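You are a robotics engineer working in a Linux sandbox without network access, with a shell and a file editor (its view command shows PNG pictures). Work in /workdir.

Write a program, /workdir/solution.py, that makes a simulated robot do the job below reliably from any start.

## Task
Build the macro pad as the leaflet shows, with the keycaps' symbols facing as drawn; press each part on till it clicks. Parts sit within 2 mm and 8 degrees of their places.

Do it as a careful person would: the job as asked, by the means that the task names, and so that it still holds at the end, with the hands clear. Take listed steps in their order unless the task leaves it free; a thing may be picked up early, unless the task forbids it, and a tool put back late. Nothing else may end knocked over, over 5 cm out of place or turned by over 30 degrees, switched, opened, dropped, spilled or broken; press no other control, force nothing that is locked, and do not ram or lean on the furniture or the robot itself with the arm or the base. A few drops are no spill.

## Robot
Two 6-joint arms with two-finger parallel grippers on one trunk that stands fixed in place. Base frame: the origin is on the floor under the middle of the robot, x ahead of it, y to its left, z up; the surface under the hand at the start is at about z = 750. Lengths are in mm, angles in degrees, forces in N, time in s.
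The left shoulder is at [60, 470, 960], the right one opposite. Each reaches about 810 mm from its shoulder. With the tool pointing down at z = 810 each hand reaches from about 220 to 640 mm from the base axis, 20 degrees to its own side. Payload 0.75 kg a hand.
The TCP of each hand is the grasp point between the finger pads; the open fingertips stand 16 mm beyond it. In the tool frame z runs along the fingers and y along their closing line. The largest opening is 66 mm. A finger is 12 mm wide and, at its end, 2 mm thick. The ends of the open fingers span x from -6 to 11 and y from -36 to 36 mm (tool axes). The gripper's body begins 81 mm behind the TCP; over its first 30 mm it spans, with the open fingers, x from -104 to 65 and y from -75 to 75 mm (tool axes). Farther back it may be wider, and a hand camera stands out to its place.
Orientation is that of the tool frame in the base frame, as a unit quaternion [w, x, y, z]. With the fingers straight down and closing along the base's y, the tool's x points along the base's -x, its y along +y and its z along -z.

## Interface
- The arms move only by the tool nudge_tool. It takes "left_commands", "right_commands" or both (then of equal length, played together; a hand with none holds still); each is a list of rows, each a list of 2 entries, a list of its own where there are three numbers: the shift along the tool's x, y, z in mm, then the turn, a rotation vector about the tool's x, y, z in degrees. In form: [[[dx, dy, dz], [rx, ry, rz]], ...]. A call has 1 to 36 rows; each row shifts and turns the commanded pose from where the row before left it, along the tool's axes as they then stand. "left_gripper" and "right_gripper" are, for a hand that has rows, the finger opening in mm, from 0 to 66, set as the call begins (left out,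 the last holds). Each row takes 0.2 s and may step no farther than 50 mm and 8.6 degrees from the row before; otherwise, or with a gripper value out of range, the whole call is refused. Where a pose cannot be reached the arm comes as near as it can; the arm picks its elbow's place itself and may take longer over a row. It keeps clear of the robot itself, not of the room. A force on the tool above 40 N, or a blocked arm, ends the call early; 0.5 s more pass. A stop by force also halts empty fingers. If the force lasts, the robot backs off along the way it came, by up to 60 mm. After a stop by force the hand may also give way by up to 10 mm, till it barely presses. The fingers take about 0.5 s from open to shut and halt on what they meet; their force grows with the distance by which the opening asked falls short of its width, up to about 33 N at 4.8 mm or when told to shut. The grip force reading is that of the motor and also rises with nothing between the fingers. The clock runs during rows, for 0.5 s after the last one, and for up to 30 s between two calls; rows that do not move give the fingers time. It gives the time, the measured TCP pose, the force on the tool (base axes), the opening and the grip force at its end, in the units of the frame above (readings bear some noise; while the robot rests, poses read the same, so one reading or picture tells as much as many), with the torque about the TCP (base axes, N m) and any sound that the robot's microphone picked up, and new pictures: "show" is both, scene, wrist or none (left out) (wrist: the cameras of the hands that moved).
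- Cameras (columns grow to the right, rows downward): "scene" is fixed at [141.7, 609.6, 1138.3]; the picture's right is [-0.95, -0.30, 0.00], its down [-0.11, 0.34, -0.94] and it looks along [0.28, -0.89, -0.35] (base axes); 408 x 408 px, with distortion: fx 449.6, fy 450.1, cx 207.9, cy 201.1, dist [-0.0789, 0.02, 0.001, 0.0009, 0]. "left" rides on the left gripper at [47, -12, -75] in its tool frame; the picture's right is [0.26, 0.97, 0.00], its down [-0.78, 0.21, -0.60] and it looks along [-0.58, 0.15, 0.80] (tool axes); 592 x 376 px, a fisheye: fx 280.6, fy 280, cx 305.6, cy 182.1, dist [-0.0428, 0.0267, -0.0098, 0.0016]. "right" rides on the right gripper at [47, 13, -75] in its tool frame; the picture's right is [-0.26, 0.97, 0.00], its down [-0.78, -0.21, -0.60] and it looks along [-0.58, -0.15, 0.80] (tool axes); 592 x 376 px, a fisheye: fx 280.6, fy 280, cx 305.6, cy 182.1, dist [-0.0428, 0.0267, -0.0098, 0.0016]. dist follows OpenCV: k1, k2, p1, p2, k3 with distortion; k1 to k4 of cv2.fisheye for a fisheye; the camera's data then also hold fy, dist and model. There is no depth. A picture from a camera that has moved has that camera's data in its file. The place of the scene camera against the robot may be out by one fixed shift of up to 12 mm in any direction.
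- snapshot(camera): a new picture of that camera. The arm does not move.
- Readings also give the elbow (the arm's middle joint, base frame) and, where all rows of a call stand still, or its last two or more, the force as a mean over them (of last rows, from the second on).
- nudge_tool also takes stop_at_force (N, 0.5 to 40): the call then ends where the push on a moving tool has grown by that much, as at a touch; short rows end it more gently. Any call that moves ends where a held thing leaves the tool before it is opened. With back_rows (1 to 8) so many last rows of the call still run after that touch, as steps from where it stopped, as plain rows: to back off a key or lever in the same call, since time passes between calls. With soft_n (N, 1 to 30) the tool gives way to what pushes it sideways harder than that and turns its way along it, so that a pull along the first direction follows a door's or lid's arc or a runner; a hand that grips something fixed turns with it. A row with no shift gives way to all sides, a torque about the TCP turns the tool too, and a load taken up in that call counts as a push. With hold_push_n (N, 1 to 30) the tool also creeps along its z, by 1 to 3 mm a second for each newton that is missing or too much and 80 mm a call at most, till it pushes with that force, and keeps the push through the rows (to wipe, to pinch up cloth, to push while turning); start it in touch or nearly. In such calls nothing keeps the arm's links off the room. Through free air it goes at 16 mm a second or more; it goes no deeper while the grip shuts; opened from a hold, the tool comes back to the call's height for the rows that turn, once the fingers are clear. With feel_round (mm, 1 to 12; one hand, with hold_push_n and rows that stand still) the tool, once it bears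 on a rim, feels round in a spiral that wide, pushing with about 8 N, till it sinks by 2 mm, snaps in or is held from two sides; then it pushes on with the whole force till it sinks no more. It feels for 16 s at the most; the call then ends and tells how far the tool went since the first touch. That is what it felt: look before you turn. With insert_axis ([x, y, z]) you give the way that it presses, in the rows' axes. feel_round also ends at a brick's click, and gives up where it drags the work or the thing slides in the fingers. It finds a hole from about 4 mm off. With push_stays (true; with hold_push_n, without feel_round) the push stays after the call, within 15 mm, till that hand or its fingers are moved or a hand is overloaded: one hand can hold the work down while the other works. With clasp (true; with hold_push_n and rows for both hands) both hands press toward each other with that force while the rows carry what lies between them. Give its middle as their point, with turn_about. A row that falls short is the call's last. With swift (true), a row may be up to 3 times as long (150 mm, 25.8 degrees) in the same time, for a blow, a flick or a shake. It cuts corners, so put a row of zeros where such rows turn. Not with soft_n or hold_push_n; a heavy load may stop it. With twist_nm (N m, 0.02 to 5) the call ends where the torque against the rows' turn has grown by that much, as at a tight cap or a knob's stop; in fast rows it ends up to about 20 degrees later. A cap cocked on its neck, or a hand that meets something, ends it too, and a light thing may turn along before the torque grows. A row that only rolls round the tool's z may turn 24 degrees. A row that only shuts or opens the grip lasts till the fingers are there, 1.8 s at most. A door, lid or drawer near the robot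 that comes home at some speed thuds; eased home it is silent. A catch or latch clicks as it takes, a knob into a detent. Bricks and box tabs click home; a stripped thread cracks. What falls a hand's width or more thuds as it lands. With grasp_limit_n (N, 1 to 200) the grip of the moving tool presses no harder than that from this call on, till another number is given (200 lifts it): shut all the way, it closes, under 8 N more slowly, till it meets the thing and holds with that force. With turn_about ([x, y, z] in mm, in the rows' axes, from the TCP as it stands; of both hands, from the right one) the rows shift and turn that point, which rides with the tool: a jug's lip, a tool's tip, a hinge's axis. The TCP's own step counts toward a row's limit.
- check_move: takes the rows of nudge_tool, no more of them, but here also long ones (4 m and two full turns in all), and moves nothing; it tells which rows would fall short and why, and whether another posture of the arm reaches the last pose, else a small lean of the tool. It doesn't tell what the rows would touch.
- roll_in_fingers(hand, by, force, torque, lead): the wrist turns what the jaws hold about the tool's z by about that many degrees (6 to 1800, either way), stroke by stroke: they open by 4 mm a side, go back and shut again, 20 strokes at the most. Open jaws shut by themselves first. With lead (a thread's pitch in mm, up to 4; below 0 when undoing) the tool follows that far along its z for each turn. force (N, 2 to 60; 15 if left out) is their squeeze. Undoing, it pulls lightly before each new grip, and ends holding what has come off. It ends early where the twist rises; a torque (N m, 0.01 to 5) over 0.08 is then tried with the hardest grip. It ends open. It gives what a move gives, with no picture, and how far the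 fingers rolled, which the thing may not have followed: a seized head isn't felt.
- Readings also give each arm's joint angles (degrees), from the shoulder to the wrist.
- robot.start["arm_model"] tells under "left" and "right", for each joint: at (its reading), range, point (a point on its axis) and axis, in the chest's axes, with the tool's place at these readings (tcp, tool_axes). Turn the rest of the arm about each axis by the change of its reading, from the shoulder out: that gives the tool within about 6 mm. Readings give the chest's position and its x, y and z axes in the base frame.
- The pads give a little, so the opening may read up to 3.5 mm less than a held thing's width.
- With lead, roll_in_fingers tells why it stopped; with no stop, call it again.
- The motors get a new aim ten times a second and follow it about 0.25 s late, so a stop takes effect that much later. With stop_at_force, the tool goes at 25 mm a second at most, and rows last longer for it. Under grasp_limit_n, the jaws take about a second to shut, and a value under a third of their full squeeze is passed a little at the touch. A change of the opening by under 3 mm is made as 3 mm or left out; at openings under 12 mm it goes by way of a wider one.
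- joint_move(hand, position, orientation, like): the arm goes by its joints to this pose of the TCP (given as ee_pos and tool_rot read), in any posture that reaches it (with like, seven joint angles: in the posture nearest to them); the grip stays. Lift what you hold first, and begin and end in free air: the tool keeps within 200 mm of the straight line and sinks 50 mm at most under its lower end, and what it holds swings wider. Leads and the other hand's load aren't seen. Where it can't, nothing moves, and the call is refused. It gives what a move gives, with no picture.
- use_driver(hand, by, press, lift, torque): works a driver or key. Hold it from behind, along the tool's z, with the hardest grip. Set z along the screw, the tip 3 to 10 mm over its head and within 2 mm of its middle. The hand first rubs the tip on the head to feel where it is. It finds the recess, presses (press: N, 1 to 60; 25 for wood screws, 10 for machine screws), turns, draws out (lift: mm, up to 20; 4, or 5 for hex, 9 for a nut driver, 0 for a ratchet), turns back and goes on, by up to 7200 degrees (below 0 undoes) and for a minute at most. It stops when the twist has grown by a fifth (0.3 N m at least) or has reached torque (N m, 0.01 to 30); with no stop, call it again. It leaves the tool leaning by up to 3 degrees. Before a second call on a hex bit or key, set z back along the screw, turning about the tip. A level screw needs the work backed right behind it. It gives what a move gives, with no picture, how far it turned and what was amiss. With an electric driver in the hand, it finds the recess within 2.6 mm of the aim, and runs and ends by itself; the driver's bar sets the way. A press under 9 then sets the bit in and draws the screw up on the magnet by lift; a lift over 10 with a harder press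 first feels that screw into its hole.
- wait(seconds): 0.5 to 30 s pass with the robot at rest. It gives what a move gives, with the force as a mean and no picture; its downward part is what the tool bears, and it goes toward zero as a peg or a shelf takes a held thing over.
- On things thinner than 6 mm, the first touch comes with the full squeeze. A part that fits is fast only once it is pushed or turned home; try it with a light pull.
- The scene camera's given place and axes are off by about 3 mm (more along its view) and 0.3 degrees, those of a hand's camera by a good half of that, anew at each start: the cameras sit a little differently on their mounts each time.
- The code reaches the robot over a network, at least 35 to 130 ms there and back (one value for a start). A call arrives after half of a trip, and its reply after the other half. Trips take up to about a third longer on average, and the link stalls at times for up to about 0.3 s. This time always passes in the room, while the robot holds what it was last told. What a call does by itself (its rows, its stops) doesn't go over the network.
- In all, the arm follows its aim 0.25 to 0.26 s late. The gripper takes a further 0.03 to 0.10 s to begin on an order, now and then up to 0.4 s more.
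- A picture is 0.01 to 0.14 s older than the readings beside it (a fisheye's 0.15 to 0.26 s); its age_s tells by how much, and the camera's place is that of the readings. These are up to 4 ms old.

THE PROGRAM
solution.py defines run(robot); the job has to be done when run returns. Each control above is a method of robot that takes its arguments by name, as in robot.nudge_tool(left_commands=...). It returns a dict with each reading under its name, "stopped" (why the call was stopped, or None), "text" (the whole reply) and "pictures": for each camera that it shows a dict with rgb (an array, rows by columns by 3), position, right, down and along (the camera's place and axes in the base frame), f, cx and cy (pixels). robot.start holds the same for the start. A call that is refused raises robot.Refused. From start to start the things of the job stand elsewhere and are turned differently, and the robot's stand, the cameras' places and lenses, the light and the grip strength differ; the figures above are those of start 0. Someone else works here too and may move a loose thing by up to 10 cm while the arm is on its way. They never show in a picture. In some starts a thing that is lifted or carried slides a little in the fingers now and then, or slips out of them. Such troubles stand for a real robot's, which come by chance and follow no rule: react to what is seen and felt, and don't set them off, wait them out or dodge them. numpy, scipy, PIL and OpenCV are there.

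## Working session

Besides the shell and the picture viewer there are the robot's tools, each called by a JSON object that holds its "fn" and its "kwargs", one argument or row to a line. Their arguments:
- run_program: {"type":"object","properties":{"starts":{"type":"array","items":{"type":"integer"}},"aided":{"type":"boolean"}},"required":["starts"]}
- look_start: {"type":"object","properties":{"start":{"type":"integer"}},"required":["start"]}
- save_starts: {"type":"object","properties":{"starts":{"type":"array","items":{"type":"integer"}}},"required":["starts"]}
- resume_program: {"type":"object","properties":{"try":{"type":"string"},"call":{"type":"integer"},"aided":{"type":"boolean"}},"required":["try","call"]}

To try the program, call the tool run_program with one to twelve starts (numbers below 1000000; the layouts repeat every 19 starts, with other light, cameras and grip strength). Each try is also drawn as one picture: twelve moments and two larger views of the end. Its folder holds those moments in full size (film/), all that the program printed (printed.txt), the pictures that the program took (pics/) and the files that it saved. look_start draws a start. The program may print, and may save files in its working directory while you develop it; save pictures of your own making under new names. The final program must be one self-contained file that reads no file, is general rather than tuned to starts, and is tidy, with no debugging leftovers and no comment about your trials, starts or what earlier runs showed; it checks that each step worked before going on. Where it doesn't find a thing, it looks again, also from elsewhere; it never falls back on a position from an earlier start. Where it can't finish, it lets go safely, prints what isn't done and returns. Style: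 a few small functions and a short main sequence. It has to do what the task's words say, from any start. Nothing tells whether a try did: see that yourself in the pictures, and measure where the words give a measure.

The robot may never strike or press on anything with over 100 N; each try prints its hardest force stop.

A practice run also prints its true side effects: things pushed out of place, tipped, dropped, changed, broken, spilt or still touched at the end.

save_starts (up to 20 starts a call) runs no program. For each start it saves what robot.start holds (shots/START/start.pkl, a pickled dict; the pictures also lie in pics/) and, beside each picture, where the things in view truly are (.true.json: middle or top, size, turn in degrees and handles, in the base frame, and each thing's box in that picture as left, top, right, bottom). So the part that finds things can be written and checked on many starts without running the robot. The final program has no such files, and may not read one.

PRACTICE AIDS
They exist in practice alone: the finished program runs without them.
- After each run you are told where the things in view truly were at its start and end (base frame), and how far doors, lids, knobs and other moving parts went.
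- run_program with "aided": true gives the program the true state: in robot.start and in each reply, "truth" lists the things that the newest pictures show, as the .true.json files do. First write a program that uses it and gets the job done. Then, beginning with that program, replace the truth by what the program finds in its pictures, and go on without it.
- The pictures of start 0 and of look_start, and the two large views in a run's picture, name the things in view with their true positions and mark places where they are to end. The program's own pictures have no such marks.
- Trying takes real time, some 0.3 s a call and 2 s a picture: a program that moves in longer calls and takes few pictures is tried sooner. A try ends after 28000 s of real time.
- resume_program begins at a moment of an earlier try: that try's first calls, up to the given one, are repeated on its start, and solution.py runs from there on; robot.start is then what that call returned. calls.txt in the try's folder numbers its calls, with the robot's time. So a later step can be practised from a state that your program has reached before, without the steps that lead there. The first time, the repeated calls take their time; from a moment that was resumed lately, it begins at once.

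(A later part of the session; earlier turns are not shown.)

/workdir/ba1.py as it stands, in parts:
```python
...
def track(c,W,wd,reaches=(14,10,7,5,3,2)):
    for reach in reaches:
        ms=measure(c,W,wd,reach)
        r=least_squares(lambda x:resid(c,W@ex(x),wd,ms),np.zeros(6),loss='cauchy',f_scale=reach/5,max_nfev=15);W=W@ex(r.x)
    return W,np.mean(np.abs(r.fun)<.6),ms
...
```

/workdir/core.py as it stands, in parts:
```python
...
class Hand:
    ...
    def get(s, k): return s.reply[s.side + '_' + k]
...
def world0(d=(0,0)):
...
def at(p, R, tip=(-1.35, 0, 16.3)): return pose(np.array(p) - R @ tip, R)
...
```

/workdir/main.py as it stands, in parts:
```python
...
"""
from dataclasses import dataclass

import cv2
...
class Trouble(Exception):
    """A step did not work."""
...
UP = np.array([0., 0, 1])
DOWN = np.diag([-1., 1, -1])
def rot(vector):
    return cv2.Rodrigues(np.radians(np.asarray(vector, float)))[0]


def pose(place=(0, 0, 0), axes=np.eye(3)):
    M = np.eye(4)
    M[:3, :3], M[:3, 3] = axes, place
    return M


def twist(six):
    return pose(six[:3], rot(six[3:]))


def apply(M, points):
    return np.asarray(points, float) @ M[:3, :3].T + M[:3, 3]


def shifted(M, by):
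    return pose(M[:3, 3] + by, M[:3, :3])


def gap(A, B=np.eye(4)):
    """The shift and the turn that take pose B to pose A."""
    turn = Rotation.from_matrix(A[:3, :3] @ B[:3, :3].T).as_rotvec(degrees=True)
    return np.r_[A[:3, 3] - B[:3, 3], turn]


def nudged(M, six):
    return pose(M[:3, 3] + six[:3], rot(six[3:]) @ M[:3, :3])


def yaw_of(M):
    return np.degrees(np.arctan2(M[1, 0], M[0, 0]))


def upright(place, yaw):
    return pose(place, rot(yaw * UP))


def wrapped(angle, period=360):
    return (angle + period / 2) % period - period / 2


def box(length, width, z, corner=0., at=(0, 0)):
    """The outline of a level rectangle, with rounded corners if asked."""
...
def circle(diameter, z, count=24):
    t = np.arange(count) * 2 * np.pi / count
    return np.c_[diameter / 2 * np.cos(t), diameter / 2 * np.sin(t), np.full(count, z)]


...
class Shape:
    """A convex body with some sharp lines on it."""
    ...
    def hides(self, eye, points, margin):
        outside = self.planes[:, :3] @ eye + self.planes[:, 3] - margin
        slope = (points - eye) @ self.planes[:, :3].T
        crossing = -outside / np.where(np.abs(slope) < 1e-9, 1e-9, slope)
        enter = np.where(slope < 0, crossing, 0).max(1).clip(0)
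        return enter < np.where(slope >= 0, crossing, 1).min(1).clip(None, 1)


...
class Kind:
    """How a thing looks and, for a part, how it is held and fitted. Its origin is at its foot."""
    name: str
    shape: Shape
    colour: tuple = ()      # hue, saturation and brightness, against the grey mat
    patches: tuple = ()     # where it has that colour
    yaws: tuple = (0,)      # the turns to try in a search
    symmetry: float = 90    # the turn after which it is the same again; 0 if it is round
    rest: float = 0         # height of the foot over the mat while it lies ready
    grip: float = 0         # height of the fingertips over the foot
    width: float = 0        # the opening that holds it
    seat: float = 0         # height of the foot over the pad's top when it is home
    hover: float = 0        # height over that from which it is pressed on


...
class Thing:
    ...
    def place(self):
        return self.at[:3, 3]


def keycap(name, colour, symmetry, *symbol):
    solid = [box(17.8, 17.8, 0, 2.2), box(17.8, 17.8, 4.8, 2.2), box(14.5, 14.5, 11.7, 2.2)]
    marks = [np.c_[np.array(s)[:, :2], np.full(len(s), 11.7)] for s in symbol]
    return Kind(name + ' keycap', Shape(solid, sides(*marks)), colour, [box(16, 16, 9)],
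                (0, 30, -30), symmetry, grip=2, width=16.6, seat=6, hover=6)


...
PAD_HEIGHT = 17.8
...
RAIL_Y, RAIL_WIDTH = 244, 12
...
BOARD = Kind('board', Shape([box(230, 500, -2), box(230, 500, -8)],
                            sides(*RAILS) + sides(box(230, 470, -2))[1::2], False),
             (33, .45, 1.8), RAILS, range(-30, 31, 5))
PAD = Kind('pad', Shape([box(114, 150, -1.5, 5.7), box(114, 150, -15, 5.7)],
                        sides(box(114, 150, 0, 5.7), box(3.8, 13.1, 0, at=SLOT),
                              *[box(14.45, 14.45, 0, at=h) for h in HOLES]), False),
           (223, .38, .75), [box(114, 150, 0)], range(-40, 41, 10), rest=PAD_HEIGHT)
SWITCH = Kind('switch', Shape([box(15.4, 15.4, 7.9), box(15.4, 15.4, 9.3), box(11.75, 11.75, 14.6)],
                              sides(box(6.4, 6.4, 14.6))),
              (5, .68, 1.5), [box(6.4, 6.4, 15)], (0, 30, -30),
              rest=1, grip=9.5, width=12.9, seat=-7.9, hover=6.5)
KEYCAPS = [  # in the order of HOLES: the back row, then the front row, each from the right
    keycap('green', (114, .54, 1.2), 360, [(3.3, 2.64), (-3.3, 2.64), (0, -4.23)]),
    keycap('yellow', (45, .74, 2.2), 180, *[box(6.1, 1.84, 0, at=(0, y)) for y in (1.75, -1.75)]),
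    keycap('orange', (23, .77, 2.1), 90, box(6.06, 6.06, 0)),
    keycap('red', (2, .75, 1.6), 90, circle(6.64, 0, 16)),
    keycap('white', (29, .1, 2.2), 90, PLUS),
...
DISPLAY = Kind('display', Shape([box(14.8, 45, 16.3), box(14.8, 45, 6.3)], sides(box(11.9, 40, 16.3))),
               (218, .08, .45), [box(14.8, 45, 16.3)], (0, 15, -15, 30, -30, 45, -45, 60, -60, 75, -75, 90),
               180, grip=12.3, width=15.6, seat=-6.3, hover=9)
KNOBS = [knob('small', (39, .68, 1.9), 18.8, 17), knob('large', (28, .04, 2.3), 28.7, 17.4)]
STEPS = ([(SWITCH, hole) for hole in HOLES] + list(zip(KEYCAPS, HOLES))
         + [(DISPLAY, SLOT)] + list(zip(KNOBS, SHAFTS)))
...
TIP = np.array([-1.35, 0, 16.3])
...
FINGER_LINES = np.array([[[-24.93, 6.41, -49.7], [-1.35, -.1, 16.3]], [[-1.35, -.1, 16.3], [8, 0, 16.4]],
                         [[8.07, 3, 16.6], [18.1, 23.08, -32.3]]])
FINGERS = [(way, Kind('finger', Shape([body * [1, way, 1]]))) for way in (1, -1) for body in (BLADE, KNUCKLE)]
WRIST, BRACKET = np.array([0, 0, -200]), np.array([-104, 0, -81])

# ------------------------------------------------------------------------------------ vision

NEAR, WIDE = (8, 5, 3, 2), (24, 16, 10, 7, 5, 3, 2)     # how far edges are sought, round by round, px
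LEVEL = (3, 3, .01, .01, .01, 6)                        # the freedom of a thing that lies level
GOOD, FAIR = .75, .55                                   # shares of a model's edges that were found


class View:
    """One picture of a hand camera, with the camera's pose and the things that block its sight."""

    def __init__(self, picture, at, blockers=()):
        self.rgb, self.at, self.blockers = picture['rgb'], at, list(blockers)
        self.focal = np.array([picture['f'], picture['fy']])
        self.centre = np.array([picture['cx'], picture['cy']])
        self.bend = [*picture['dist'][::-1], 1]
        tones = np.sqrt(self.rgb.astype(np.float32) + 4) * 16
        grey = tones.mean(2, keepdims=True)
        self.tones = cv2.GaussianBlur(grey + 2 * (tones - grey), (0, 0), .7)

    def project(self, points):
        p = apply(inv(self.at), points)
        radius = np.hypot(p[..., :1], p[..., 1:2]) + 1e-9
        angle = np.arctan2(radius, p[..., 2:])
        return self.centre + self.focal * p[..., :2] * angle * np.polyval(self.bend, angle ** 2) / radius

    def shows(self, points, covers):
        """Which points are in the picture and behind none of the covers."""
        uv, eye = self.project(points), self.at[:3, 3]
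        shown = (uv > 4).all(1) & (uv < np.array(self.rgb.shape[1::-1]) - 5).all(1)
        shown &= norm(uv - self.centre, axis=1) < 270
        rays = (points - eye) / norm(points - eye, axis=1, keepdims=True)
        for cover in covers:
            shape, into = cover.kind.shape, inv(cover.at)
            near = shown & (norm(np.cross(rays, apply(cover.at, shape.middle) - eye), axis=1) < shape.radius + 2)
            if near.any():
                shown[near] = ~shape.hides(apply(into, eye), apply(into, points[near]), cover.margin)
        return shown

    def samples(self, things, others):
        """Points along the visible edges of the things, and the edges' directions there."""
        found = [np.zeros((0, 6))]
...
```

```bash
cd /workdir && python3 - <<'E'
s=open('main.py').read()
s=s[:s.index("# ------------------------------------------------------------------------------------ vision")]
s+='''# ------------------------------------------------------------------------------------ vision

NEAR, WIDE = (8, 5, 3, 2), (24, 16, 10, 7, 5, 3, 2)     # how far edges are sought, round by round, px
LEVEL = (3, 3, .01, .01, .01, 6)                        # the freedom of a thing that lies level
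GOOD, FAIR = .8, .55                                    # shares of a model's edges that are found


def guesses(*offsets):
    """No offset, then each of these either way."""
    return [np.zeros(6)] + [way * np.array(o, float) for o in offsets for way in (1, -1)]


class View:
    """One picture of a hand camera, with the camera's pose and what the hand hides of it."""

    def __init__(self, picture, at, blockers=()):
        self.rgb, self.at, self.blockers = picture['rgb'].astype(np.float32) + 1, at, list(blockers)
        self.focal = np.array([picture['f'], picture['fy']])
        self.centre = np.array([picture['cx'], picture['cy']])
        self.bend = [*picture['dist'][::-1], 1]
        tones = np.sqrt(self.rgb + 3) * 16
        grey = tones.mean(2, keepdims=True)
        self.tones = cv2.GaussianBlur(grey + 2 * (tones - grey), (0, 0), .7)

    def project(self, points):
        p = apply(inv(self.at), points)
        radius = np.hypot(p[..., :1], p[..., 1:2]) + 1e-9
        angle = np.arctan2(radius, p[..., 2:])
        return self.centre + self.focal * p[..., :2] * angle * np.polyval(self.bend, angle ** 2) / radius

    def shows(self, points, covers):
        """Which points are in the picture and behind none of the covers."""
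        uv, eye = self.project(points), self.at[:3, 3]
        shown = (uv > 4).all(1) & (uv < np.array(self.rgb.shape[1::-1]) - 5).all(1)
        shown &= norm(uv - self.centre, axis=1) < 270
        rays = (points - eye) / norm(points - eye, axis=1, keepdims=True)
        for cover in covers if shown.any() else ():
            shape = cover.kind.shape
            middle = apply(cover.at, shape.middle) - eye
            near = shown & (middle @ middle - (rays @ middle) ** 2 < (shape.radius + 2) ** 2)
            if near.any():
                into = inv(cover.at)
                shown[near] = ~shape.hides(apply(into, eye), apply(into, points[near]), cover.margin)
        return shown

    def samples(self, things, covers):
        """Points along the visible edges of the things, and the edges' directions there."""
        found = [np.zeros((0, 6))]
        for thing in things:
            edges = apply(thing.at, thing.kind.shape.edges(apply(inv(thing.at), self.at[:3, 3])))
            pixels = norm(np.diff(self.project(edges), axis=1)[:, 0], axis=1)
            counts = np.maximum(pixels // 2.5, pixels > 1.2).clip(0, 60).astype(int)
            which = np.repeat(np.arange(len(edges)), counts)
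            share = (np.arange(len(which)) - (counts.cumsum() - counts)[which] + .5) / counts[which]
            along = edges[which, 1] - edges[which, 0]
            points = edges[which, 0] + along * share[:, None]
            shown = self.shows(points, [t for t in things + covers if t is not thing])
            found.append(np.c_[points, along / norm(along, axis=1, keepdims=True)][shown])
        return np.hsplit(np.vstack(found), 2)

    def seek(self, uv, normals, reach):
        """How far along each normal the nearest clear edge lies, and how clear it is."""
        steps = np.arange(-reach - 1.5, reach + 1.6, .5)
        line = uv[:, None] + steps[:, None] * normals[:, None]
        aside = normals[:, None, ::-1] * [1, -1]
        profile = sum(cv2.remap(self.tones, (line + k * aside).astype(np.float32), None, cv2.INTER_LINEAR)
                      for k in (-1, 0, 1)) / 3
        slope, steps = norm(profile[:, 2:] - profile[:, :-2], axis=2), steps[2:-2]
        peak = (slope[:, 1:-1] >= slope[:, :-2]) & (slope[:, 1:-1] > slope[:, 2:])
        score = peak * slope[:, 1:-1].clip(0, 25) ** .7 * np.exp(-.5 * (steps / (.6 * reach)) ** 2)
        rows, best = np.arange(len(uv)), score.argmax(1)
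        a, b, c = (slope[rows, best + k] for k in range(3))
        offset = steps[best] + np.clip(.25 * (a - c) / np.minimum(a - 2 * b + c, -1e-6), -.5, .5)
        return offset, (peak[rows, best] & (b > 3)) * np.minimum(b / 12, 1)

    def align(self, things, covers, frame, freedom, reaches=NEAR, start=np.zeros(6), least=20):
        """Moves the things as one onto their edges in the picture. Freedom is how far they may well be
        off, along and about the frame's axes. Gives the share of edges that match, and the move."""
        def move(x):
            return frame @ twist(x) @ inv(frame)

        def miss(x):
            return ((self.project(apply(move(x), points)) - uv) * normals).sum(1) - offset

        x, prior = start, np.diag(1 / np.square(freedom))
        for reach in reaches:
            points, along = self.samples([Thing(t.kind, move(x) @ t.at) for t in things], covers)
            if len(points) < least:
                return 0, np.eye(4)
            uv = self.project(points)
            normals = (self.project(points + .1 * along) - uv)[:, ::-1] * [1, -1]
            normals /= norm(normals, axis=1, keepdims=True) + 1e-9
            offset, clarity = self.seek(uv, normals, reach)
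            points = apply(inv(move(x)), points)
            rest = miss(x)
            J = np.transpose([(miss(x + .01 * e) - rest) / .01 for e in np.eye(6)])
            for _ in range(4):
                weight = clarity ** 2 / (1 + (4 * rest / reach) ** 2) / (.5 + reach / 5) ** 2
                step = -np.linalg.solve(J.T @ (J * weight[:, None]) + prior, J.T @ (weight * rest) + prior @ x)
                x, rest = x + step, rest + J @ step
        return np.mean((np.abs(rest) < .7) & (clarity > 0)), move(x)

    def fit(self, things, covers, frame, freedom, starts):
        """Aligns from one start after the other, and then from afar, till the match is good."""
        best = 0, np.eye(4)
        for reaches, start in [(NEAR, s) for s in starts] + [(WIDE, starts[0])]:
            result = self.align(things, covers, frame, freedom, reaches, start)
            best = result if result[0] > best[0] + .02 else best
            if best[0] > GOOD:
                break
        return best

    def grey(self, board=None):
        """The colour of the mat or, while that is not found, of the picture's middle tones."""
        if board:
            points = apply(board.at, np.mgrid[-100:101:8, -230:231:8, 0:1].reshape(3, -1).T)
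            uv = self.project(points[self.shows(points, self.blockers)]).round().astype(int)
            if len(uv) > 30:
                return np.median(self.rgb[uv[:, 1], uv[:, 0]], axis=0)
        pixels = self.rgb[::4, ::4].reshape(-1, 3)
        low, high = np.percentile(pixels.sum(1), [55, 85])
        return np.median(pixels[(pixels.sum(1) >= low) & (pixels.sum(1) <= high)], axis=0)

    def candidates(self, kind, floor, board=None, cell=1.5, half=200):
        """Things of this kind wherever a patch of its colour and size stands out, the likeliest first."""
        z = floor + kind.rest
        corner = self.at[:2, 3] + self.at[:2, 2] * (self.at[2, 3] - z) / 2 - cell * half
        xy = corner + cell * np.mgrid[:2 * half, :2 * half].transpose(1, 2, 0)
        uv = self.project(np.dstack([xy, np.full(xy.shape[:2], z + kind.patches[0][0, 2])]))
        flat = cv2.remap(self.rgb / self.grey(board), uv.astype(np.float32), None, cv2.INTER_LINEAR)
        hue, saturation, value = cv2.split(cv2.cvtColor(flat + 1e-3, cv2.COLOR_RGB2HSV))
        h, s, v = kind.colour
        alike = np.exp(-.5 * ((wrapped(hue - h) * s / 6) ** 2 + ((saturation - s) / .16) ** 2
                              + (np.log(value / v) / .45) ** 2))
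        found = []
        for yaw in kind.yaws:
            score = cv2.filter2D(alike, -1, stencil(kind, yaw, cell), borderType=cv2.BORDER_CONSTANT)
            peaks = (score == cv2.dilate(score, np.ones((9, 9)))) & (score > kind.contrast)
            found += [(s, upright([*p, z], yaw)) for s, p in zip(score[peaks], xy[peaks])]
        return [Thing(kind, at) for _, at in sorted(found, key=lambda f: -f[0])]

    def find(self, kind, floor, freedom, covers=()):
        """The pad or the board, if enough of it is in the picture."""
        fits = [(*self.align([t], self.blockers + list(covers), t.at, freedom, WIDE, least=130), t)
                for t in self.candidates(kind, floor)[:10]]
        match, move, thing = max(fits, key=lambda f: f[0], default=(0, None, None))
        return Thing(kind, move @ thing.at) if match > GOOD else None


def stencil(kind, yaw, cell):
    """A filter for the mean over the kind's patches less the mean over a band around them."""
    outlines = [(p @ rot(yaw * UP).T)[:, 1::-1] / cell for p in kind.patches]
    half = int(np.abs(outlines).max()) + 6
    inside = np.zeros((2 * half + 1,) * 2, np.uint8)
    cv2.fillPoly(inside, [(o + half).round().astype(np.int32) for o in outlines], 1)
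    band = cv2.dilate(inside, np.ones((9, 9))) - cv2.dilate(inside, np.ones((3, 3)))
    return inside / inside.sum() - band / band.sum()


# ------------------------------------------------------------------------------------- hands

TABLE = 750                 # about
EASY, FARTHEST = 575, 588   # level distance from shoulder to wrist
CLEAR = 90                  # height of the TCP over the mat at which a hand may travel


class Hand:
    """One arm. It knows the pose it was told (aim) and how far it truly is from its reading (error)."""

    def __init__(self, robot, side):
        self.robot, self.side, self.reply = robot, side, robot.start
        self.way = 1 if side == 'left' else -1
        self.shoulder = np.array([60, 470 * self.way])
        self.aim, self.error = self.read(), np.zeros(6)
        self.mount, self.mount_match = None, 0
        self.load, self.hold = None, None   # the part that it holds, and its pose in the tool frame

    def reading(self, name):
        return self.reply[f'{self.side}_{name}']

    def read(self):
        return pose(self.reading('ee_pos'), Rotation.from_quat(np.roll(self.reading('tool_rot'), -1)).as_matrix())

    def true(self):
        return nudged(self.read(), self.error)

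    def as_read(self, tool):
        return pose(tool[:3, 3] - self.error[:3], rot(self.error[3:]).T @ tool[:3, :3])

    def slant(self, tilt=30, swing=0):
        """Tool axes with the jaws across the key rows, the wrist out to its side and the camera upright."""
        return rot(self.way * swing * UP) @ rot([-self.way * tilt, 0, 0]) @ rot(self.way * 90 * UP) @ DOWN

    def stretch(self, tool, shifts=0):
        return norm(apply(tool, WRIST)[:2] + shifts - self.shoulder, axis=-1)

    def rows(self, aims):
        """The rows that lead through these aims, rounded as the robot rounds them."""
        rows = []
        for aim in aims:
            step = gap(inv(self.aim) @ aim)
            step = np.r_[step[:3].round(1), step[3:].round(2) * (norm(step[3:]) > .05)]
            rows.append([step[:3].tolist(), step[3:].tolist()])
            self.aim = self.aim @ twist(step)
        return rows

    def path(self, goals, stride):
        aims = [self.aim]
        for goal in goals:
            start, way = aims[-1], gap(goal, aims[-1])
            way[3:] *= norm(way[3:]) > .8   # a small turn shakes the wrist more than it helps
            count = int(np.ceil(max(norm(way[:3]) / stride, norm(way[3:]) / 7, 1)))
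            aims += [nudged(start, way * (k + 1) / count) for k in range(count)]
        return aims[1:]

    def go(self, *tools, stride=30, opening=None):
        aims = self.path([self.as_read(tool) for tool in tools], stride)
        aims += aims[-1:]
        for k in range(0, len(aims), 36):
            play({self: aims[k:k + 36]}, opening)

    def shift(self, by, stride=4):
        play({self: self.path([shifted(self.aim, by)], stride)})

    def grip(self, opening):
        play({self: [self.aim] * 3}, opening)

    def rise(self, to):
        """Goes straight up till the TCP is truly about that high."""
        for _ in range(4):
            short = to - self.true()[2, 3]
            if short > 8:
                self.shift((short + 8) * UP, stride=8)

    def travel(self, tool, floor, opening=None):
        """Goes over everything on the board to a pose above it."""
        self.rise(floor + CLEAR - 10)
        ends = [nudged(self.aim, self.error), tool]
        self.go(*[shifted(end, max(floor + CLEAR - end[2, 3], 0) * UP) for end in ends], opening=opening)

    def park(self, floor):
        tool = pose([330, 340 * self.way, floor + 190], self.slant())
        if norm(gap(self.true(), tool)[:3]) > 50:
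            self.travel(tool, floor)

    def settle(self, point, goal, tolerance):
        """Brings a point of the tool to the goal in small steps, against the joints' friction."""
        before = None
        for _ in range(22):
            miss = goal - apply(self.true(), point)
            if (np.abs(miss) < tolerance).all():
                break
            if miss[2] < -2.5 or norm(miss[:2]) > 4:
                step, before = miss * [.7, .7, .6], None
            else:
                change = 0 if before is None else miss - before
                step, before = np.clip(.5 * miss + .7 * change, -.6, .6), miss
            self.shift(step)

    def photograph(self):
        self.reply = self.robot.snapshot(camera=self.side)
        picture = self.reply['pictures'][self.side]
        if self.mount_match < .9 and not self.load and self.reading('opening') > 20:
            self.calibrate(picture)
        tool, half = self.true(), self.reading('opening') / 2
        blockers = [Thing(finger, tool @ pose([0, way * half, 0]), .5) for way, finger in FINGERS]
        if self.load:
            blockers.append(Thing(self.load.kind, tool @ self.hold, 1.5))
        return View(picture, tool @ self.mount, blockers)

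    def calibrate(self, picture):
        """Finds where the camera sits on the hand from where it sees the fingers."""
        axes = Rotation.from_matrix(np.transpose([picture[k] for k in ('right', 'down', 'along')]))
        given = inv(self.read()) @ pose(picture['position'], axes.as_matrix())
        lines = FINGER_LINES + [0, self.reading('opening') / 2, 0]
        lines = np.vstack([lines, lines * [1, -1, 1]])
        jaws = Thing(Kind('jaws', Shape(lines, lines, False)), np.eye(4))
        match, move = View(picture, given).align([jaws], [], pose(given[:3, 3]), [1.5] * 3 + [.12] * 3, WIDE)
        if match >= self.mount_match:
            self.mount, self.mount_match = inv(move) @ given, match

    def correct(self, view, move):
        """Takes into account that the hand and its view are truly off by this move."""
        self.error = gap(move @ self.true(), self.read())
        for thing in [view] + view.blockers:
            thing.at = move @ thing.at

    def check_hold(self, view):
        """Measures how the part lies between the fingers, and gives how well that matches."""
        kind, tool = self.load.kind, self.true()
        part = Thing(kind, tool @ self.hold)
        pinch = pose(apply(part.at, kind.grip * UP), upright(0, yaw_of(part.at))[:3, :3])
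        match, move = view.fit([part], view.blockers[:len(FINGERS)], pinch, (.4, 1.5, 1.5, 6, 4, 2),
                               guesses([0, 0, 0, 10, 0, 0], [0, 0, 0, 0, 10, 0], [0, 2.5, 0, 0, 0, 0], [0, 0, 4, 0, 0, 0]))
        if match > FAIR:
            self.hold = inv(tool) @ move @ part.at
        return match


def play(plans, opening=None, **options):
    """One call that takes each of these hands through its aims."""
    pushing = 'hold_push_n' in options
    for hand, aims in plans.items():
        options[hand.side + '_commands'] = hand.rows(aims)
        if opening is not None:
            options[hand.side + '_gripper'] = float(opening)
    reply = hand.robot.nudge_tool(**options)
    for hand in plans:
        hand.reply = reply
        if reply['stopped'] or pushing:
            hand.aim = hand.read()
    if reply['stopped'] and not pushing:
        raise Trouble(f'a move was stopped ({reply["stopped"]})')
    return reply


# ---------------------------------------------------------------------------------- the kit

# Where a hand looks for the pad (x, y to its own side), and then, from the pad, for the rest.
PAD_VIEWS = [(400, 160), (450, 40), (340, 40), (450, 280), (300, 280)]
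PART_VIEWS = [[(-10, 60), (-60, 160), (25, 160)], [(25, 220), (-60, 220), (-100, 40), (70, 60), (-20, 120)]]


class Kit:
    """Where the board, the pad and the parts are, and what is done."""

    def __init__(self, robot):
        self.hands = [Hand(robot, 'right'), Hand(robot, 'left')]
        self.board = self.pad = None
        self.loose, self.fitted, self.steps = [], [], list(STEPS)
        self.slid = np.zeros(3)     # how far the hands have moved the board

    @property
    def floor(self):
        return self.pad.place[2] - PAD_HEIGHT if self.pad else TABLE + 8

    def things(self):
        return [t for t in (self.board, self.pad) if t] + self.fitted + self.loose

    def seat(self, kind, spot):
        return self.pad.at @ pose([*spot, kind.seat])

    def missing(self):
        kinds = [kind for kind, _ in self.steps]
        for part in self.loose + [hand.load for hand in self.hands if hand.load]:
            kinds.remove(part.kind)
        return kinds

    def visit(self, hand, tool, opening=None):
        """Takes one hand to a pose over the board, with the other one out of its way."""
        for other in self.hands:
            if other is not hand:
                other.park(self.floor)
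        hand.travel(tool, self.floor, None if hand.load else opening)

    def look_from(self, hand, place):
        """A picture from this place, or from as near to it as the arm reaches."""
        tool = pose(place, hand.slant())
        inward = np.r_[hand.shoulder - apply(tool, WRIST)[:2], 0]
        self.visit(hand, shifted(tool, inward * max(1 - EASY / norm(inward), 0)), 55)
        return hand.photograph()

    def register(self, hand, view):
        """Corrects the hand's pose by all that its picture shows, and gives how well that matches."""
        match, move = view.fit(self.things(), view.blockers, pose(apply(hand.true(), 30 * UP)),
                               (4, 4, 4, 1.5, 1.5, 1.5), guesses())
        if match > FAIR:
            hand.correct(view, inv(move))
        return match

    def look(self, hand, group):
        """Measures where a group of things lies against the hand."""
        view = hand.photograph()
        self.register(hand, view)
        covers = view.blockers + [t for t in self.things() if t not in group]
        match, move = view.fit(group, covers, group[0].at, LEVEL, guesses([3, 0, 0, 0, 0, 0], [0, 3, 0, 0, 0, 0]))
        if match < FAIR:
            raise Trouble(f'the {group[0].kind.name} is not where it was')
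        carry(group, move)
        return view

    def survey(self):
        """Finds the pad, the board and all parts that are still to be fitted."""
        old_pad, self.board, self.loose = self.pad, None, []
        self.pad = self.find_pad()
        if old_pad:
            carry(self.fitted, self.pad.at @ inv(old_pad.at))
        tracks = []
        for views in PART_VIEWS:
            for hand, (x, y) in itertools.product(self.hands, views):
                first = not any(h is hand for h, _, _ in tracks)
                if first or views is PART_VIEWS[0] or self.missing() or not self.board:
                    view = self.look_from(hand, apply(self.pad.at, [x, y * hand.way, 115]))
                    if self.anchor(hand, view) if first else self.register(hand, view) > FAIR:
                        self.collect(view)
                        tracks.append((hand, hand.true(), hand.read()))
        if not self.board or len({hand for hand, _, _ in tracks}) < 2:
            raise Trouble('the board was not found')
        self.square_up(tracks)

    def find_pad(self):
        for (x, y), hand in itertools.product(PAD_VIEWS, self.hands):
            seen = self.look_from(hand, [x, y * hand.way, TABLE + 215]).find(PAD, self.floor, (10, 10, 10, 4, 4, 6))
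            if seen:
                return Thing(PAD, upright([*seen.place[:2], self.floor + PAD_HEIGHT], yaw_of(seen.at)))
        raise Trouble('the pad was not found')

    def anchor(self, hand, view):
        """Ties a hand whose error is not known yet to the pad."""
        seen = view.find(PAD, self.floor, (10, 10, 10, 4, 4, 6))
        if seen:
            hand.correct(view, self.pad.at @ inv(seen.at))
        return seen

    def collect(self, view):
        """Adds the board and the missing parts, as far as this picture shows them."""
        self.board = self.board or view.find(BOARD, self.floor, (10, 10, .01, .01, .01, 4), [self.pad])
        for kind in dict.fromkeys(self.missing() if self.board else ()):
            for part in view.candidates(kind, self.floor, self.board)[:40]:
                on_board = (np.abs(apply(inv(self.board.at), part.place)[:2]) < [115, 238]).all()
                taken = any(norm((t.place - part.place)[:2]) < 12 for t in self.loose + self.fitted)
                if on_board and not taken and kind in self.missing():
                    match, move = view.align([part], view.blockers + self.things(), part.at, LEVEL, least=30)
                    if match > GOOD:
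                        self.loose.append(Thing(kind, move @ part.at))

    def square_up(self, tracks):
        """Turns and shifts all that was found so that, on the whole, the hands are where they read."""
        true, read = (np.array([track[k][:3, 3] for track in tracks]) for k in (1, 2))
        a, b = ((p - p.mean(0)) @ [1, 1j, 0] for p in (true, read))
        move = upright(read.mean(0), np.angle(np.vdot(a, b), deg=True)) @ pose(-true.mean(0))
        carry(self.things(), move)
        for hand, true, read in tracks:
            hand.error = gap(move @ true, read)


def carry(things, move):
    for thing in things:
        thing.at = move @ thing.at


# ----------------------------------------------------------------------------------- the job

def tool_for(kind, at, slant):
    """The tool's pose that holds a part at this pose, with the lower corner of the tips past its middle."""
    past = slant[:, 0] * [1, 1, 0]
    return at @ pose(kind.grip * UP + 3 * past / norm(past) - slant @ TIP, slant)


def squared(kit, part):
    """Of the poses in which the part is the same, the one that is turned least against the pad."""
    turn = yaw_of(inv(kit.pad.at) @ part.at)
    return part.at @ upright(0, (wrapped(turn, part.kind.symmetry) if part.kind.symmetry else 0) - turn)


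def grasps(kit, part, spot, shifts=0):
    """Each way to move the part to its seat, as (stretch of the arm, hand, slant)."""
    kind = part.kind
    for hand in kit.hands:
        for slant in [hand.slant()] if kind.symmetry else [hand.slant(32, swing) for swing in (0, 20)]:
            take, put = (tool_for(kind, at, slant) for at in (squared(kit, part), kit.seat(kind, spot)))
            bracket = apply(inv(kit.pad.at) @ take, BRACKET)
            if (np.abs(bracket[:2]) > [75, 95]).any() or bracket[2] > 30:
                yield np.maximum(hand.stretch(take, shifts), hand.stretch(put, shifts)), hand, slant


def pairs(kit):
    """The steps that are left, each with a loose part for it."""
    parts = list(kit.loose)
    for kind, spot in kit.steps:
        part = next((p for p in parts if p.kind is kind), None)
        if part:
            parts.remove(part)
            yield part, spot


def bring_within_reach(kit):
    """Slides the board no farther than it takes for the arms to reach every part and its seat."""
    shifts = np.mgrid[-70:-9:5, -90:91:5].reshape(2, -1).T - kit.slid[:2]
    shifts = np.vstack([[0, 0], shifts])
    worst = np.zeros(len(shifts))
    for part, spot in pairs(kit):
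        worst = np.maximum(worst, np.min([g[0] for g in grasps(kit, part, spot, shifts)] or [worst], axis=0))
    if worst[0] > EASY + 5:
        slide_board(kit, np.r_[shifts[np.argmin(norm(shifts, axis=1) + 10 * (worst - EASY).clip(0))], 0])


def slide_board(kit, by):
    """Takes the board by both rails and slides it over the table."""
    for hand in kit.hands:
        spots = [kit.board.at @ pose([x, RAIL_Y * hand.way, 5]) for x in range(-70, 11, 5)]
        spot = max(spots, key=lambda s: min([norm(t.place - s[:3, 3]) - t.kind.shape.radius for t in kit.loose] + [40]))
        tool = spot @ pose(-DOWN @ TIP, DOWN)
        hand.travel(tool, kit.floor, RAIL_WIDTH + 16)
        kit.look(hand, [kit.board])
        hand.go(shifted(tool, 25 * UP), stride=10)
        kit.look(hand, [kit.board])
        hand.settle(TIP, spot[:3, 3], (3, 1, 1.5))
    starts = [hand.read()[:3, 3] for hand in kit.hands]
    try:
        play({hand: [hand.aim] * 3 for hand in kit.hands}, 0)
        if any(abs(hand.reading('opening') - RAIL_WIDTH) > 4 for hand in kit.hands):
            raise Trouble('a rail of the board was missed')
        for _ in range(4):
            left = [(start + by - hand.read()[:3, 3]) * [1, 1, 0] for hand, start in zip(kit.hands, starts)]
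            count = int(np.ceil(norm(left, axis=1).max() / 4))
            if norm(left, axis=1).max() > 2:
                play({hand: [shifted(hand.aim, way * (k + 1) / count) for k in range(count)]
                      for hand, way in zip(kit.hands, left)})
    finally:
        done = np.mean([hand.read()[:3, 3] - start for hand, start in zip(kit.hands, starts)], 0) * [1, 1, 0]
        carry(kit.things(), pose(done))
        kit.slid += done
        play({hand: [hand.aim] * 3 for hand in kit.hands}, RAIL_WIDTH + 16)
        for hand in kit.hands:
            hand.rise(kit.floor + CLEAR)


def pick(kit, part, spot):
    """Takes the part with the hand that reaches it and its seat best, and gives that hand."""
    kind = part.kind
    stretch, hand, slant = min(grasps(kit, part, spot), key=lambda g: g[0], default=(np.inf, None, None))
    if stretch > FARTHEST:
        raise Trouble(f'the {kind.name} is out of reach')

    def tool():
        return tool_for(kind, squared(kit, part), slant)

    kit.visit(hand, tool(), kind.width + 11)
    kit.look(hand, [part])
    hand.go(shifted(tool(), 14 * UP), stride=10)
    for _ in range(4):
        kit.look(hand, [part])
        goal, tolerance = apply(tool(), TIP), np.array([.35, 1, .9])
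        if (np.abs(goal - apply(hand.true(), TIP)) < 1.3 * tolerance).all():
            break
        hand.settle(TIP, goal, tolerance)
    hand.hold = inv(hand.true()) @ squared(kit, part)
    hand.hold[1, 3] = 0
    hand.grip(0)
    if abs(hand.reading('opening') - kind.width) > 2:
        hand.grip(kind.width + 11)
        raise Trouble(f'the {kind.name} was not gripped')
    kit.loose.remove(part)
    hand.load, hand.lean = part, slant
    return hand


def line_up(kit, hand, spot):
    """Brings the held part just over its seat."""
    kind = hand.load.kind

    def tool(height):
        axes = kit.pad.at[:3, :3] @ hand.lean
        return pose(kit.seat(kind, spot)[:3, 3] + (height + 2) * UP - axes @ apply(hand.hold, 2 * UP), axes)

    def look():
        if hand.check_hold(kit.look(hand, [kit.pad] + kit.fitted)) < FAIR:
            raise Trouble(f'the {kind.name} does not lie right in the fingers')

    kit.visit(hand, tool(0))
    look()
    hand.go(tool(kind.hover + 10), stride=10)
    for _ in range(4):
        look()
        foot = apply(hand.hold, 2 * UP)
        goal, tolerance = apply(tool(kind.hover), foot), np.array([.5, .5, 1.2])
        if (np.abs(goal - apply(hand.true(), foot)) < 1.5 * tolerance).all():
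            break
        hand.settle(foot, goal, tolerance)


def press_home(kit, hand, spot):
    """Presses the held part on till it clicks, and lets go of it."""
    kind = hand.load.kind
    reply = play({hand: [hand.aim] * 3}, hold_push_n=24, feel_round=3, insert_axis=(-UP @ hand.aim[:3, :3]).tolist())
    if 'snap' not in reply['text']:
        raise Trouble(f'the {kind.name} did not click')
    hand.load = None
    kit.fitted.append(Thing(kind, kit.seat(kind, spot)))
    kit.steps.remove((kind, spot))
    hand.grip(kind.width + 10)
    hand.rise(kit.floor + CLEAR - 10)


def do_step(kit):
    kind, spot = kit.steps[0]
    hand = next((h for h in kit.hands if h.load), None)
    if not hand:
        if kind in kit.missing() and not any(part.kind is kind for part in kit.loose):
            raise Trouble(f'the {kind.name} was not found')
        bring_within_reach(kit)
        hand = pick(kit, *next(pairs(kit)))
    line_up(kit, hand, spot)
    press_home(kit, hand, spot)


def run(robot):
    kit, failures, known = Kit(robot), 0, False
    while kit.steps and failures < 4:
        try:
            if not known:
                kit.survey()
            do_step(kit)
            failures, known = 0, True
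        except (Trouble, robot.Refused) as trouble:
            print('Trying again:', trouble)
            failures, known = failures + 1, False
            for hand in kit.hands:
                if hand.load and hand.reading('opening') < hand.load.kind.width - 5:
                    hand.load = None
    if norm(kit.slid) > 15 and kit.board:
        slide_board(kit, -kit.slid - [4, 0, 0])
    for hand in kit.hands:
        hand.park(kit.floor)
    print('Not fitted: ' + ', '.join(kind.name for kind, _ in kit.steps) if kit.steps else 'The macro pad is built.')
'''
s=s.replace("from dataclasses import dataclass\n","import itertools\nfrom dataclasses import dataclass\n")
s=s.replace("    yaws: tuple = (0,) ","    contrast: float = .25   # how much they stand out at the least\n    yaws: tuple = (0,) ")
s=s.replace("[box(16, 16, 9)],\n                (0, 30, -30), symmetry,","[box(16, 16, 9)],\n                yaws=(0, 30, -30), symmetry=symmetry,")
s=s.replace("RAILS, range(-30, 31, 5))","RAILS, .04, range(-30, 31, 5))").replace("[box(114, 150, 0)], range(","[box(114, 150, 0)], .1, range(").replace("[box(6.4, 6.4, 15)], (0, 30, -30),","[box(6.4, 6.4, 15)], yaws=(0, 30, -30),")
s=s.replace("[box(14.8, 45, 16.3)], (0, 15, -15, 30, -30, 45, -45, 60, -60, 75, -75, 90),\n               180,","[box(14.8, 45, 16.3)], yaws=range(-90, 90, 15),\n               symmetry=180,")
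open('main.py','w').write(s)
E
cat > dev.py <<'E'


# ================================================================= DEV APPENDIX
import pickle as _pk, time as _tm
np.set_printoptions(suppress=True, precision=2, linewidth=220)
cv2.setNumThreads(1)
_LOG = []
def _near(reply, p, name=None):
    T = [t for t in reply.get('truth') or [] if name is None or name in t['name']]
    if not T: return ''
    t = min(T, key=lambda t: norm(np.array(t['centre']) - p))
    return f"{t['name']} {t['centre']} yaw {t['yaw']} tilt {t['tilt']}"
def _wrap(owner, name, after=None, before=None):
    f = getattr(owner, name) if not isinstance(owner, dict) else owner[name]
    def g(*a, **k):
        if before: before(*a, **k)
        r = f(*a, **k)
        if after: after(r, *a, **k)
        return r
    if isinstance(owner, dict): owner[name] = g
    else: setattr(owner, name, g)
_S = dict(fit=0, shifts=0)
def _fit(r, *a, **k): _S['fit'] = r[0]; _S.setdefault('fits', []).append(round(float(r[0]), 2))
_wrap(View, 'fit', _fit)
def _photo(v, h):
    v.hand = h; _S['fits'] = []
    _LOG.append(dict(h=h.side, n=_S.get('calls', 0), pic=h.reply['pictures'][h.side], read=h.read(), error=h.error.copy(), mount=h.mount, opening=h.reading('opening'),
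                     load=h.load and h.load.kind.name, hold=None if h.hold is None else h.hold.copy(), clock=h.reply['clock'], truth=h.reply.get('truth'),
                     things=[(t.kind.name, t.at.copy()) for t in _S['kit'].things()], loose=len(_S['kit'].loose)))
_wrap(Hand, 'photograph', _photo)
_wrap(Kit, '__init__', lambda r, k, robot: _S.update(kit=k))
_wrap(Hand, 'calibrate', lambda r, h, p: print('  mount', h.side, round(h.mount_match, 2)))
def _look(v, kit, h, group):
    _LOG[-1]['after'] = dict(error=h.error.copy(), things=[(t.kind.name, t.at.copy()) for t in kit.things()])
    print(f'  look#{len(_LOG)-1} t={h.reply["clock"]:.0f}', _S['fits'], 'err', h.error.round(1), group[0].kind.name, group[0].place.round(1), round(yaw_of(group[0].at), 1), 'tip', (apply(h.true(), TIP) - group[0].place).round(1) if not h.load else '')
_wrap(Kit, 'look', _look)
def _hold(q, h, v):
    _LOG[-1]['hold2'] = h.hold.copy(); kind = h.load.kind; P = h.true() @ h.hold
    print('     hold', round(q, 2), gap(inv(_S['kit'].seat(*_S['kit'].steps[0])) @ P @ pose(2 * UP)).round(1) - [0, 0, 2, 0, 0, 0], 'open', h.reading('opening'), _near(h.reply, P[:3, 3] + 8 * UP))
_wrap(Hand, 'check_hold', _hold)
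_wrap(Hand, 'shift', lambda *a, **k: _S.update(shifts=_S['shifts'] + 1))
_wrap(Hand, 'settle', lambda r, h, p, g, t: print('     settle', _S['shifts'], (g - apply(h.true(), p)).round(2)), lambda *a: _S.update(shifts=0))
_wrap(Kit, 'collect', lambda r, k, v: print(f'  collect#{len(_LOG)-1}', v.hand.side, _S['fits'], 'board', k.board is not None, 'missing', len(k.missing()), v.hand.error.round(1)))
def _survey(r, k):
    print('SURVEY', [(t.kind.name[:6], *t.place[:2].round().astype(int).tolist(), round(yaw_of(t.at))) for t in k.things()], 'floor', round(k.floor, 1), [h.error.round(1) for h in k.hands], [x.name for x in k.missing()])
_wrap(Kit, 'survey', _survey)
def _play(reply, plans, opening=None, **k):
    h = list(plans)[0]
    for l in reply['text'].split('\n'):
        if not l.startswith(('left_', 'right_', 'clock', 'chest', 'left joints', 'right joints')) and l.strip(): print('   TEXT', l[:260])
    if 'hold_push_n' in k and h.load:
        print('  PUSH', gap(inv(_S['kit'].seat(*_S['kit'].steps[0])) @ h.true() @ h.hold).round(1), h.reading('contact_force'), h.reading('opening'), reply['clock'])
    if len(plans) > 1: print('  BOTH', [(h.reading('ee_pos'), h.reading('contact_force'), h.reading('opening')) for h in plans])
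_wrap(globals(), 'play', _play)
_wrap(globals(), 'pick', lambda h, kit, part, spot: print('  picked', h.side, h.reading('opening'), _near(h.reply, part.place + 8 * UP)), lambda kit, part, spot: print('=====', 19 - len(kit.steps), part.kind.name, spot))
_wrap(globals(), 'slide_board', lambda r, kit, by: print('SLID', kit.slid), lambda kit, by: print('SLIDE', by))
_run = run
def run(robot):
    t = _tm.process_time()
    try: _run(robot)
    finally:
        _pk.dump(_LOG, open('log.pkl', 'wb')); print('cpu', round(_tm.process_time() - t))
E
cat > t13.py <<'E'
from main import *
import pickle,time
np.set_printoptions(suppress=True, precision=1, linewidth=200)
cv2.setNumThreads(1)
from core import world0
DS=pickle.load(open('ds.pkl','rb'))
def fingers(X,op): return [Thing(k,X@pose([0,w*op/2,0]),.5) for w,k in FINGERS]
class R: start={f'{h}_{k}':v for h in('left','right') for k,v in(('ee_pos',[0,0,0]),('tool_rot',[1,0,0,0]))}
for o in DS:
    if o['tag'] not in('B','C','C2') or o['q']<.7: continue
    v=View(o['pic'],o['Xt']@o['M'],fingers(o['Xt'],o['open']));k=Kit(R);k.pad=Thing(PAD,pose(o['d']+[395,-90,775.8]));t=time.time()
    k.collect(v);W=world0(o['d'][:2]);bad=[];got=[]
    for p in k.loose:
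        n=min(W,key=lambda n:norm(W[n].at[:2,3]-p.place[:2]));e=norm(W[n].at[:2,3]-p.place[:2]);got.append(n)
        if e>1.2 or not({'gold':'small','silver':'large'}.get(n,'switch' if n[1] in '01234567' else n) in p.kind.name) or (p.kind.symmetry and abs(yaw_of(p.at))>3): bad.append((p.kind.name,n,round(e,1),round(yaw_of(p.at))))
    vis=[n for n,w in W.items() if n!='pad' and v.shows(apply(w.at,w.shape.solid),v.blockers).all()]
    print(o['run'][4:],o['h'][0],o['tag'],k.board and gap(k.board.at,pose(o['d']+[375,-90,758]))[[0,1,5]],len(got),'missed',[n for n in vis if n not in got],'bad',bad,round(time.time()-t,1))
E
python3 t13.py
```

```text
start0 l B [-0.03 -0.27 -0.07] 2 missed ['s6', 's7', 'gold', 'silver'] bad [] 0.8
start0 l C [-0.12 -0.23 -0.04] 5 missed ['s4', 'gold', 'silver', 'display'] bad [] 0.8
start0 l C2 None 0 missed ['s1', 's2', 's4', 's5', 's6', 'gold', 'silver'] bad [] 0.2
start0 r B [-0.18  0.56  0.04] 4 missed ['white', 'display'] bad [] 0.8
start0 r C [-0.21  0.4   0.1 ] 6 missed ['purple'] bad [] 0.8
start0 r C2 None 0 missed ['blue', 'teal', 'purple', 'yellow', 'red'] bad [] 0.2
start1 l B None 0 missed ['s4', 'gold', 'silver', 'display'] bad [] 0.2
start1 l C [ 0.47 -0.39  0.1 ] 6 missed ['gold', 'silver'] bad [] 0.8
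start1 l C2 None 0 missed ['s1', 's2', 's4', 's5', 's6', 'gold', 'silver'] bad [] 0.2
start1 r B None 0 missed ['blue', 'yellow', 'display'] bad [] 0.2
start1 r C None 0 missed ['orange', 'white', 'blue', 'purple', 'yellow', 'red'] bad [] 0.3
start1 r C2 None 0 missed ['blue', 'teal', 'purple', 'yellow', 'red'] bad [] 0.2
start13 l B None 0 missed ['gold', 'silver', 'display'] bad [] 0.2
start13 l C [ 0.07 -0.25 -0.  ] 6 missed ['silver'] bad [] 0.8
start13 l C2 None 0 missed ['s1', 's4', 's5', 's6', 'gold', 'silver'] bad [] 0.2
start13 r B None 0 missed ['blue', 'yellow', 'display'] bad [] 0.2
start13 r C [-0.28  0.67  0.09] 4 missed ['orange', 'purple'] bad [] 0.8
start13 r C2 None 0 missed ['teal', 'purple', 'yellow', 'red', 'green'] bad [] 0.2
start15 l B [ 0.27 -0.1  -0.02] 3 missed ['s4', 'gold', 'silver'] bad [] 0.7
start15 l C [ 0.04 -0.23 -0.02] 5 missed ['s5', 'gold', 'silver', 'display'] bad [] 0.8
start15 l C2 None 0 missed ['s1', 's2', 's4', 's5', 's6', 'gold', 'silver'] bad [] 0.2
start15 r B [-0.5   0.55  0.13] 4 missed ['white', 'display'] bad [] 0.7
start15 r C [-0.17  0.43  0.03] 4 missed ['orange', 'purple'] bad [] 0.8
start15 r C2 None 0 missed ['teal', 'purple', 'yellow', 'red'] bad [] 0.2
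start16 l B [-0.06 -0.16 -0.05] 5 missed ['s4'] bad [] 0.8
start16 l C [-0.1  -0.22 -0.  ] 6 missed ['gold', 'silver', 'display'] bad [] 0.8
start16 l C2 None 0 missed ['s1', 's2', 's4', 's5', 's6', 's7', 'gold', 'silver'] bad [] 0.2
start16 r B [-0.05  0.67  0.  ] 4 missed ['white', 'display'] bad [] 0.7
start16 r C [-0.25  0.39  0.08] 4 missed ['white', 'purple'] bad [] 0.8
start16 r C2 None 0 missed ['blue', 'teal', 'purple', 'yellow', 'red'] bad [] 0.2
start18 l B [-0.01 -0.2   0.01] 4 missed ['s4', 's6', 's7', 'silver', 'display'] bad [] 0.7
start18 l C [ 0.05 -0.25  0.06] 7 missed ['silver'] bad [] 0.7
start18 l C2 None 0 missed ['s1', 's2', 's4', 's5', 's6', 'gold', 'silver'] bad [] 0.2
start18 r B [-0.2   0.59  0.03] 4 missed ['white', 'display'] bad [] 0.7
start18 r C [-0.48  0.45  0.22] 4 missed ['purple', 'yellow'] bad [] 0.8
start18 r C2 None 0 missed ['white', 'blue', 'teal', 'purple', 'yellow', 'red'] bad [] 0.1
start3 l B [-24.85  -0.11   0.02] 3 missed ['s0', 's4', 's6', 'display'] bad [] 0.7
start3 l C [ 0.03 -0.36  0.01] 6 missed ['gold', 'silver'] bad [] 0.7
start3 l C2 None 0 missed ['s1', 's4', 's5', 'gold', 'silver'] bad [] 0.2
start3 r B [-0.21  0.59  0.07] 4 missed ['white', 'display'] bad [] 0.8
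start3 r C [-0.14  0.54  0.03] 5 missed ['white', 'purple'] bad [] 0.8
start3 r C2 None 0 missed ['blue', 'teal', 'purple', 'yellow', 'red'] bad [] 0.2
start6 l B [ 0.04 -0.26  0.02] 3 missed ['s4', 's6', 's7', 'silver'] bad [] 0.7
start6 l C [ 0.12 -0.23  0.02] 7 missed ['silver'] bad [] 0.7
start6 l C2 None 0 missed ['s1', 's2', 's4', 's5', 's6', 'gold', 'silver'] bad [] 0.2
start6 r B [-0.32  1.01  0.27] 3 missed ['white', 'purple', 'display'] bad [] 0.7
start6 r C [ 0.07  0.74 -0.03] 2 missed ['orange', 'white', 'blue', 'purple', 'yellow'] bad [] 0.8
start6 r C2 None 0 missed ['blue', 'teal', 'purple', 'yellow', 'red'] bad [] 0.2
```

```bash
cd /workdir && cat > dv.py <<'E'
from main import *
import pickle,time,glob
np.set_printoptions(suppress=True, precision=2, linewidth=200)
cv2.setNumThreads(1)
KINDS={k.name:k for k in [BOARD,PAD,SWITCH,DISPLAY]+KEYCAPS+KNOBS}
def fingers(X,op): return [Thing(k,X@pose([0,w*op/2,0]),.5) for w,k in FINGERS]
def world(d):
    W=[Thing(BOARD,pose([375,-90,758])),Thing(PAD,pose([395,-90,775.8]))]+[Thing(SWITCH,pose([435-60*(i//4),125.3-35*(i%4),759])) for i in range(8)]
    for k,v in dict(orange=[447,-203],white=[387,-203],blue=[327,-203],teal=[447,-252],purple=[387,-252],yellow=[327,-252],red=[387,-301],green=[447,-301]).items(): W.append(Thing(KINDS[k+' keycap'],pose(v+[758])))
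    W+=[Thing(KNOBS[0],pose([310.2,59.7,758])),Thing(KNOBS[1],pose([310.2,114.8,758])),Thing(DISPLAY,pose([297,-70,758]))]
    carry(W,pose(d));return W
def draw(v,things,covers,centre=None,size=40,sc=2):
    im=(255*((v.rgb[:,:,::-1]-1)/255.)**.7).astype(np.uint8);o=np.zeros(2)
    if centre is not None:
        c=v.project(np.array(centre)).round().astype(int);o=c-size;im=cv2.copyMakeBorder(im,300,300,300,300,0)[o[1]+300:o[1]+300+2*size,o[0]+300:o[0]+300+2*size]
    im=cv2.resize(im,None,fx=sc,fy=sc,interpolation=cv2.INTER_CUBIC)
    for u in v.project(v.samples(list(things),list(covers))[0]):
        cv2.circle(im,tuple(np.round(((u-o+.5)*sc-.5)*16).astype(int).tolist()),10,(0,255,0),-1,cv2.LINE_AA,4)
    return im[::-1,::-1].copy()
def sheet(ims,n,name='v/m.png'):
    ims=list(ims)
    while len(ims)%n: ims.append(ims[0]*0)
    cv2.imwrite(name,np.vstack([np.hstack(ims[i:i+n]) for i in range(0,len(ims),n)]))
def text(im,s): cv2.putText(im,s,(3,14),0,.45,(0,255,255),1);return im
E
cat > t14.py <<'E'
from dv import *
DS=pickle.load(open('ds.pkl','rb'));Q={};ims={}
for o in DS:
    if o['tag'] not in('B','B2','C','C2') or o['q']<.7: continue
    v=View(o['pic'],o['Xt']@o['M'],fingers(o['Xt'],o['open']));W=world(o['d'])
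    for t in W[2:]:
        if not v.shows(apply(t.at,t.kind.shape.solid),v.blockers).all(): continue
        cov=v.blockers+[w for w in W if w is not t]
        q,D=v.align([t],cov,t.at,LEVEL);Q.setdefault(t.kind.name,[]).append(q)
        if o['tag']=='B2' or t.kind is SWITCH and o['tag']=='C': ims.setdefault(t.kind.name,[]).append(text(draw(v,[Thing(t.kind,D@t.at)],cov,t.place+8*UP,40,3),f'{o["run"][4:]} {q:.2f}'))
for k,q in Q.items(): print(k,len(q),np.percentile(q,[0,10,25,50,90]))
sheet(sum([ims[k][:12:2][:6] for k in ('small knob','large knob','display','white keycap','switch') if k in ims],[]),6)
E
python3 t14.py
```

```text
switch 146 [0.63 0.81 0.87 0.93 1.  ]
large knob 28 [0.53 0.59 0.67 0.73 0.82]
display 28 [0.31 0.47 0.53 0.61 0.68]
small knob 21 [0.79 0.82 0.88 0.9  0.97]
white keycap 20 [0.69 0.75 0.77 0.79 0.87]
purple keycap 27 [0.48 0.55 0.66 0.78 0.9 ]
yellow keycap 31 [0.71 0.79 0.85 0.9  0.98]
red keycap 27 [0.67 0.74 0.81 0.93 0.99]
blue keycap 25 [0.76 0.81 0.85 0.92 0.99]
teal keycap 8 [0.8  0.88 0.93 0.97 0.98]
orange keycap 6 [0.74 0.76 0.79 0.81 0.88]
green keycap 2 [0.92 0.92 0.93 0.95 0.97]
```

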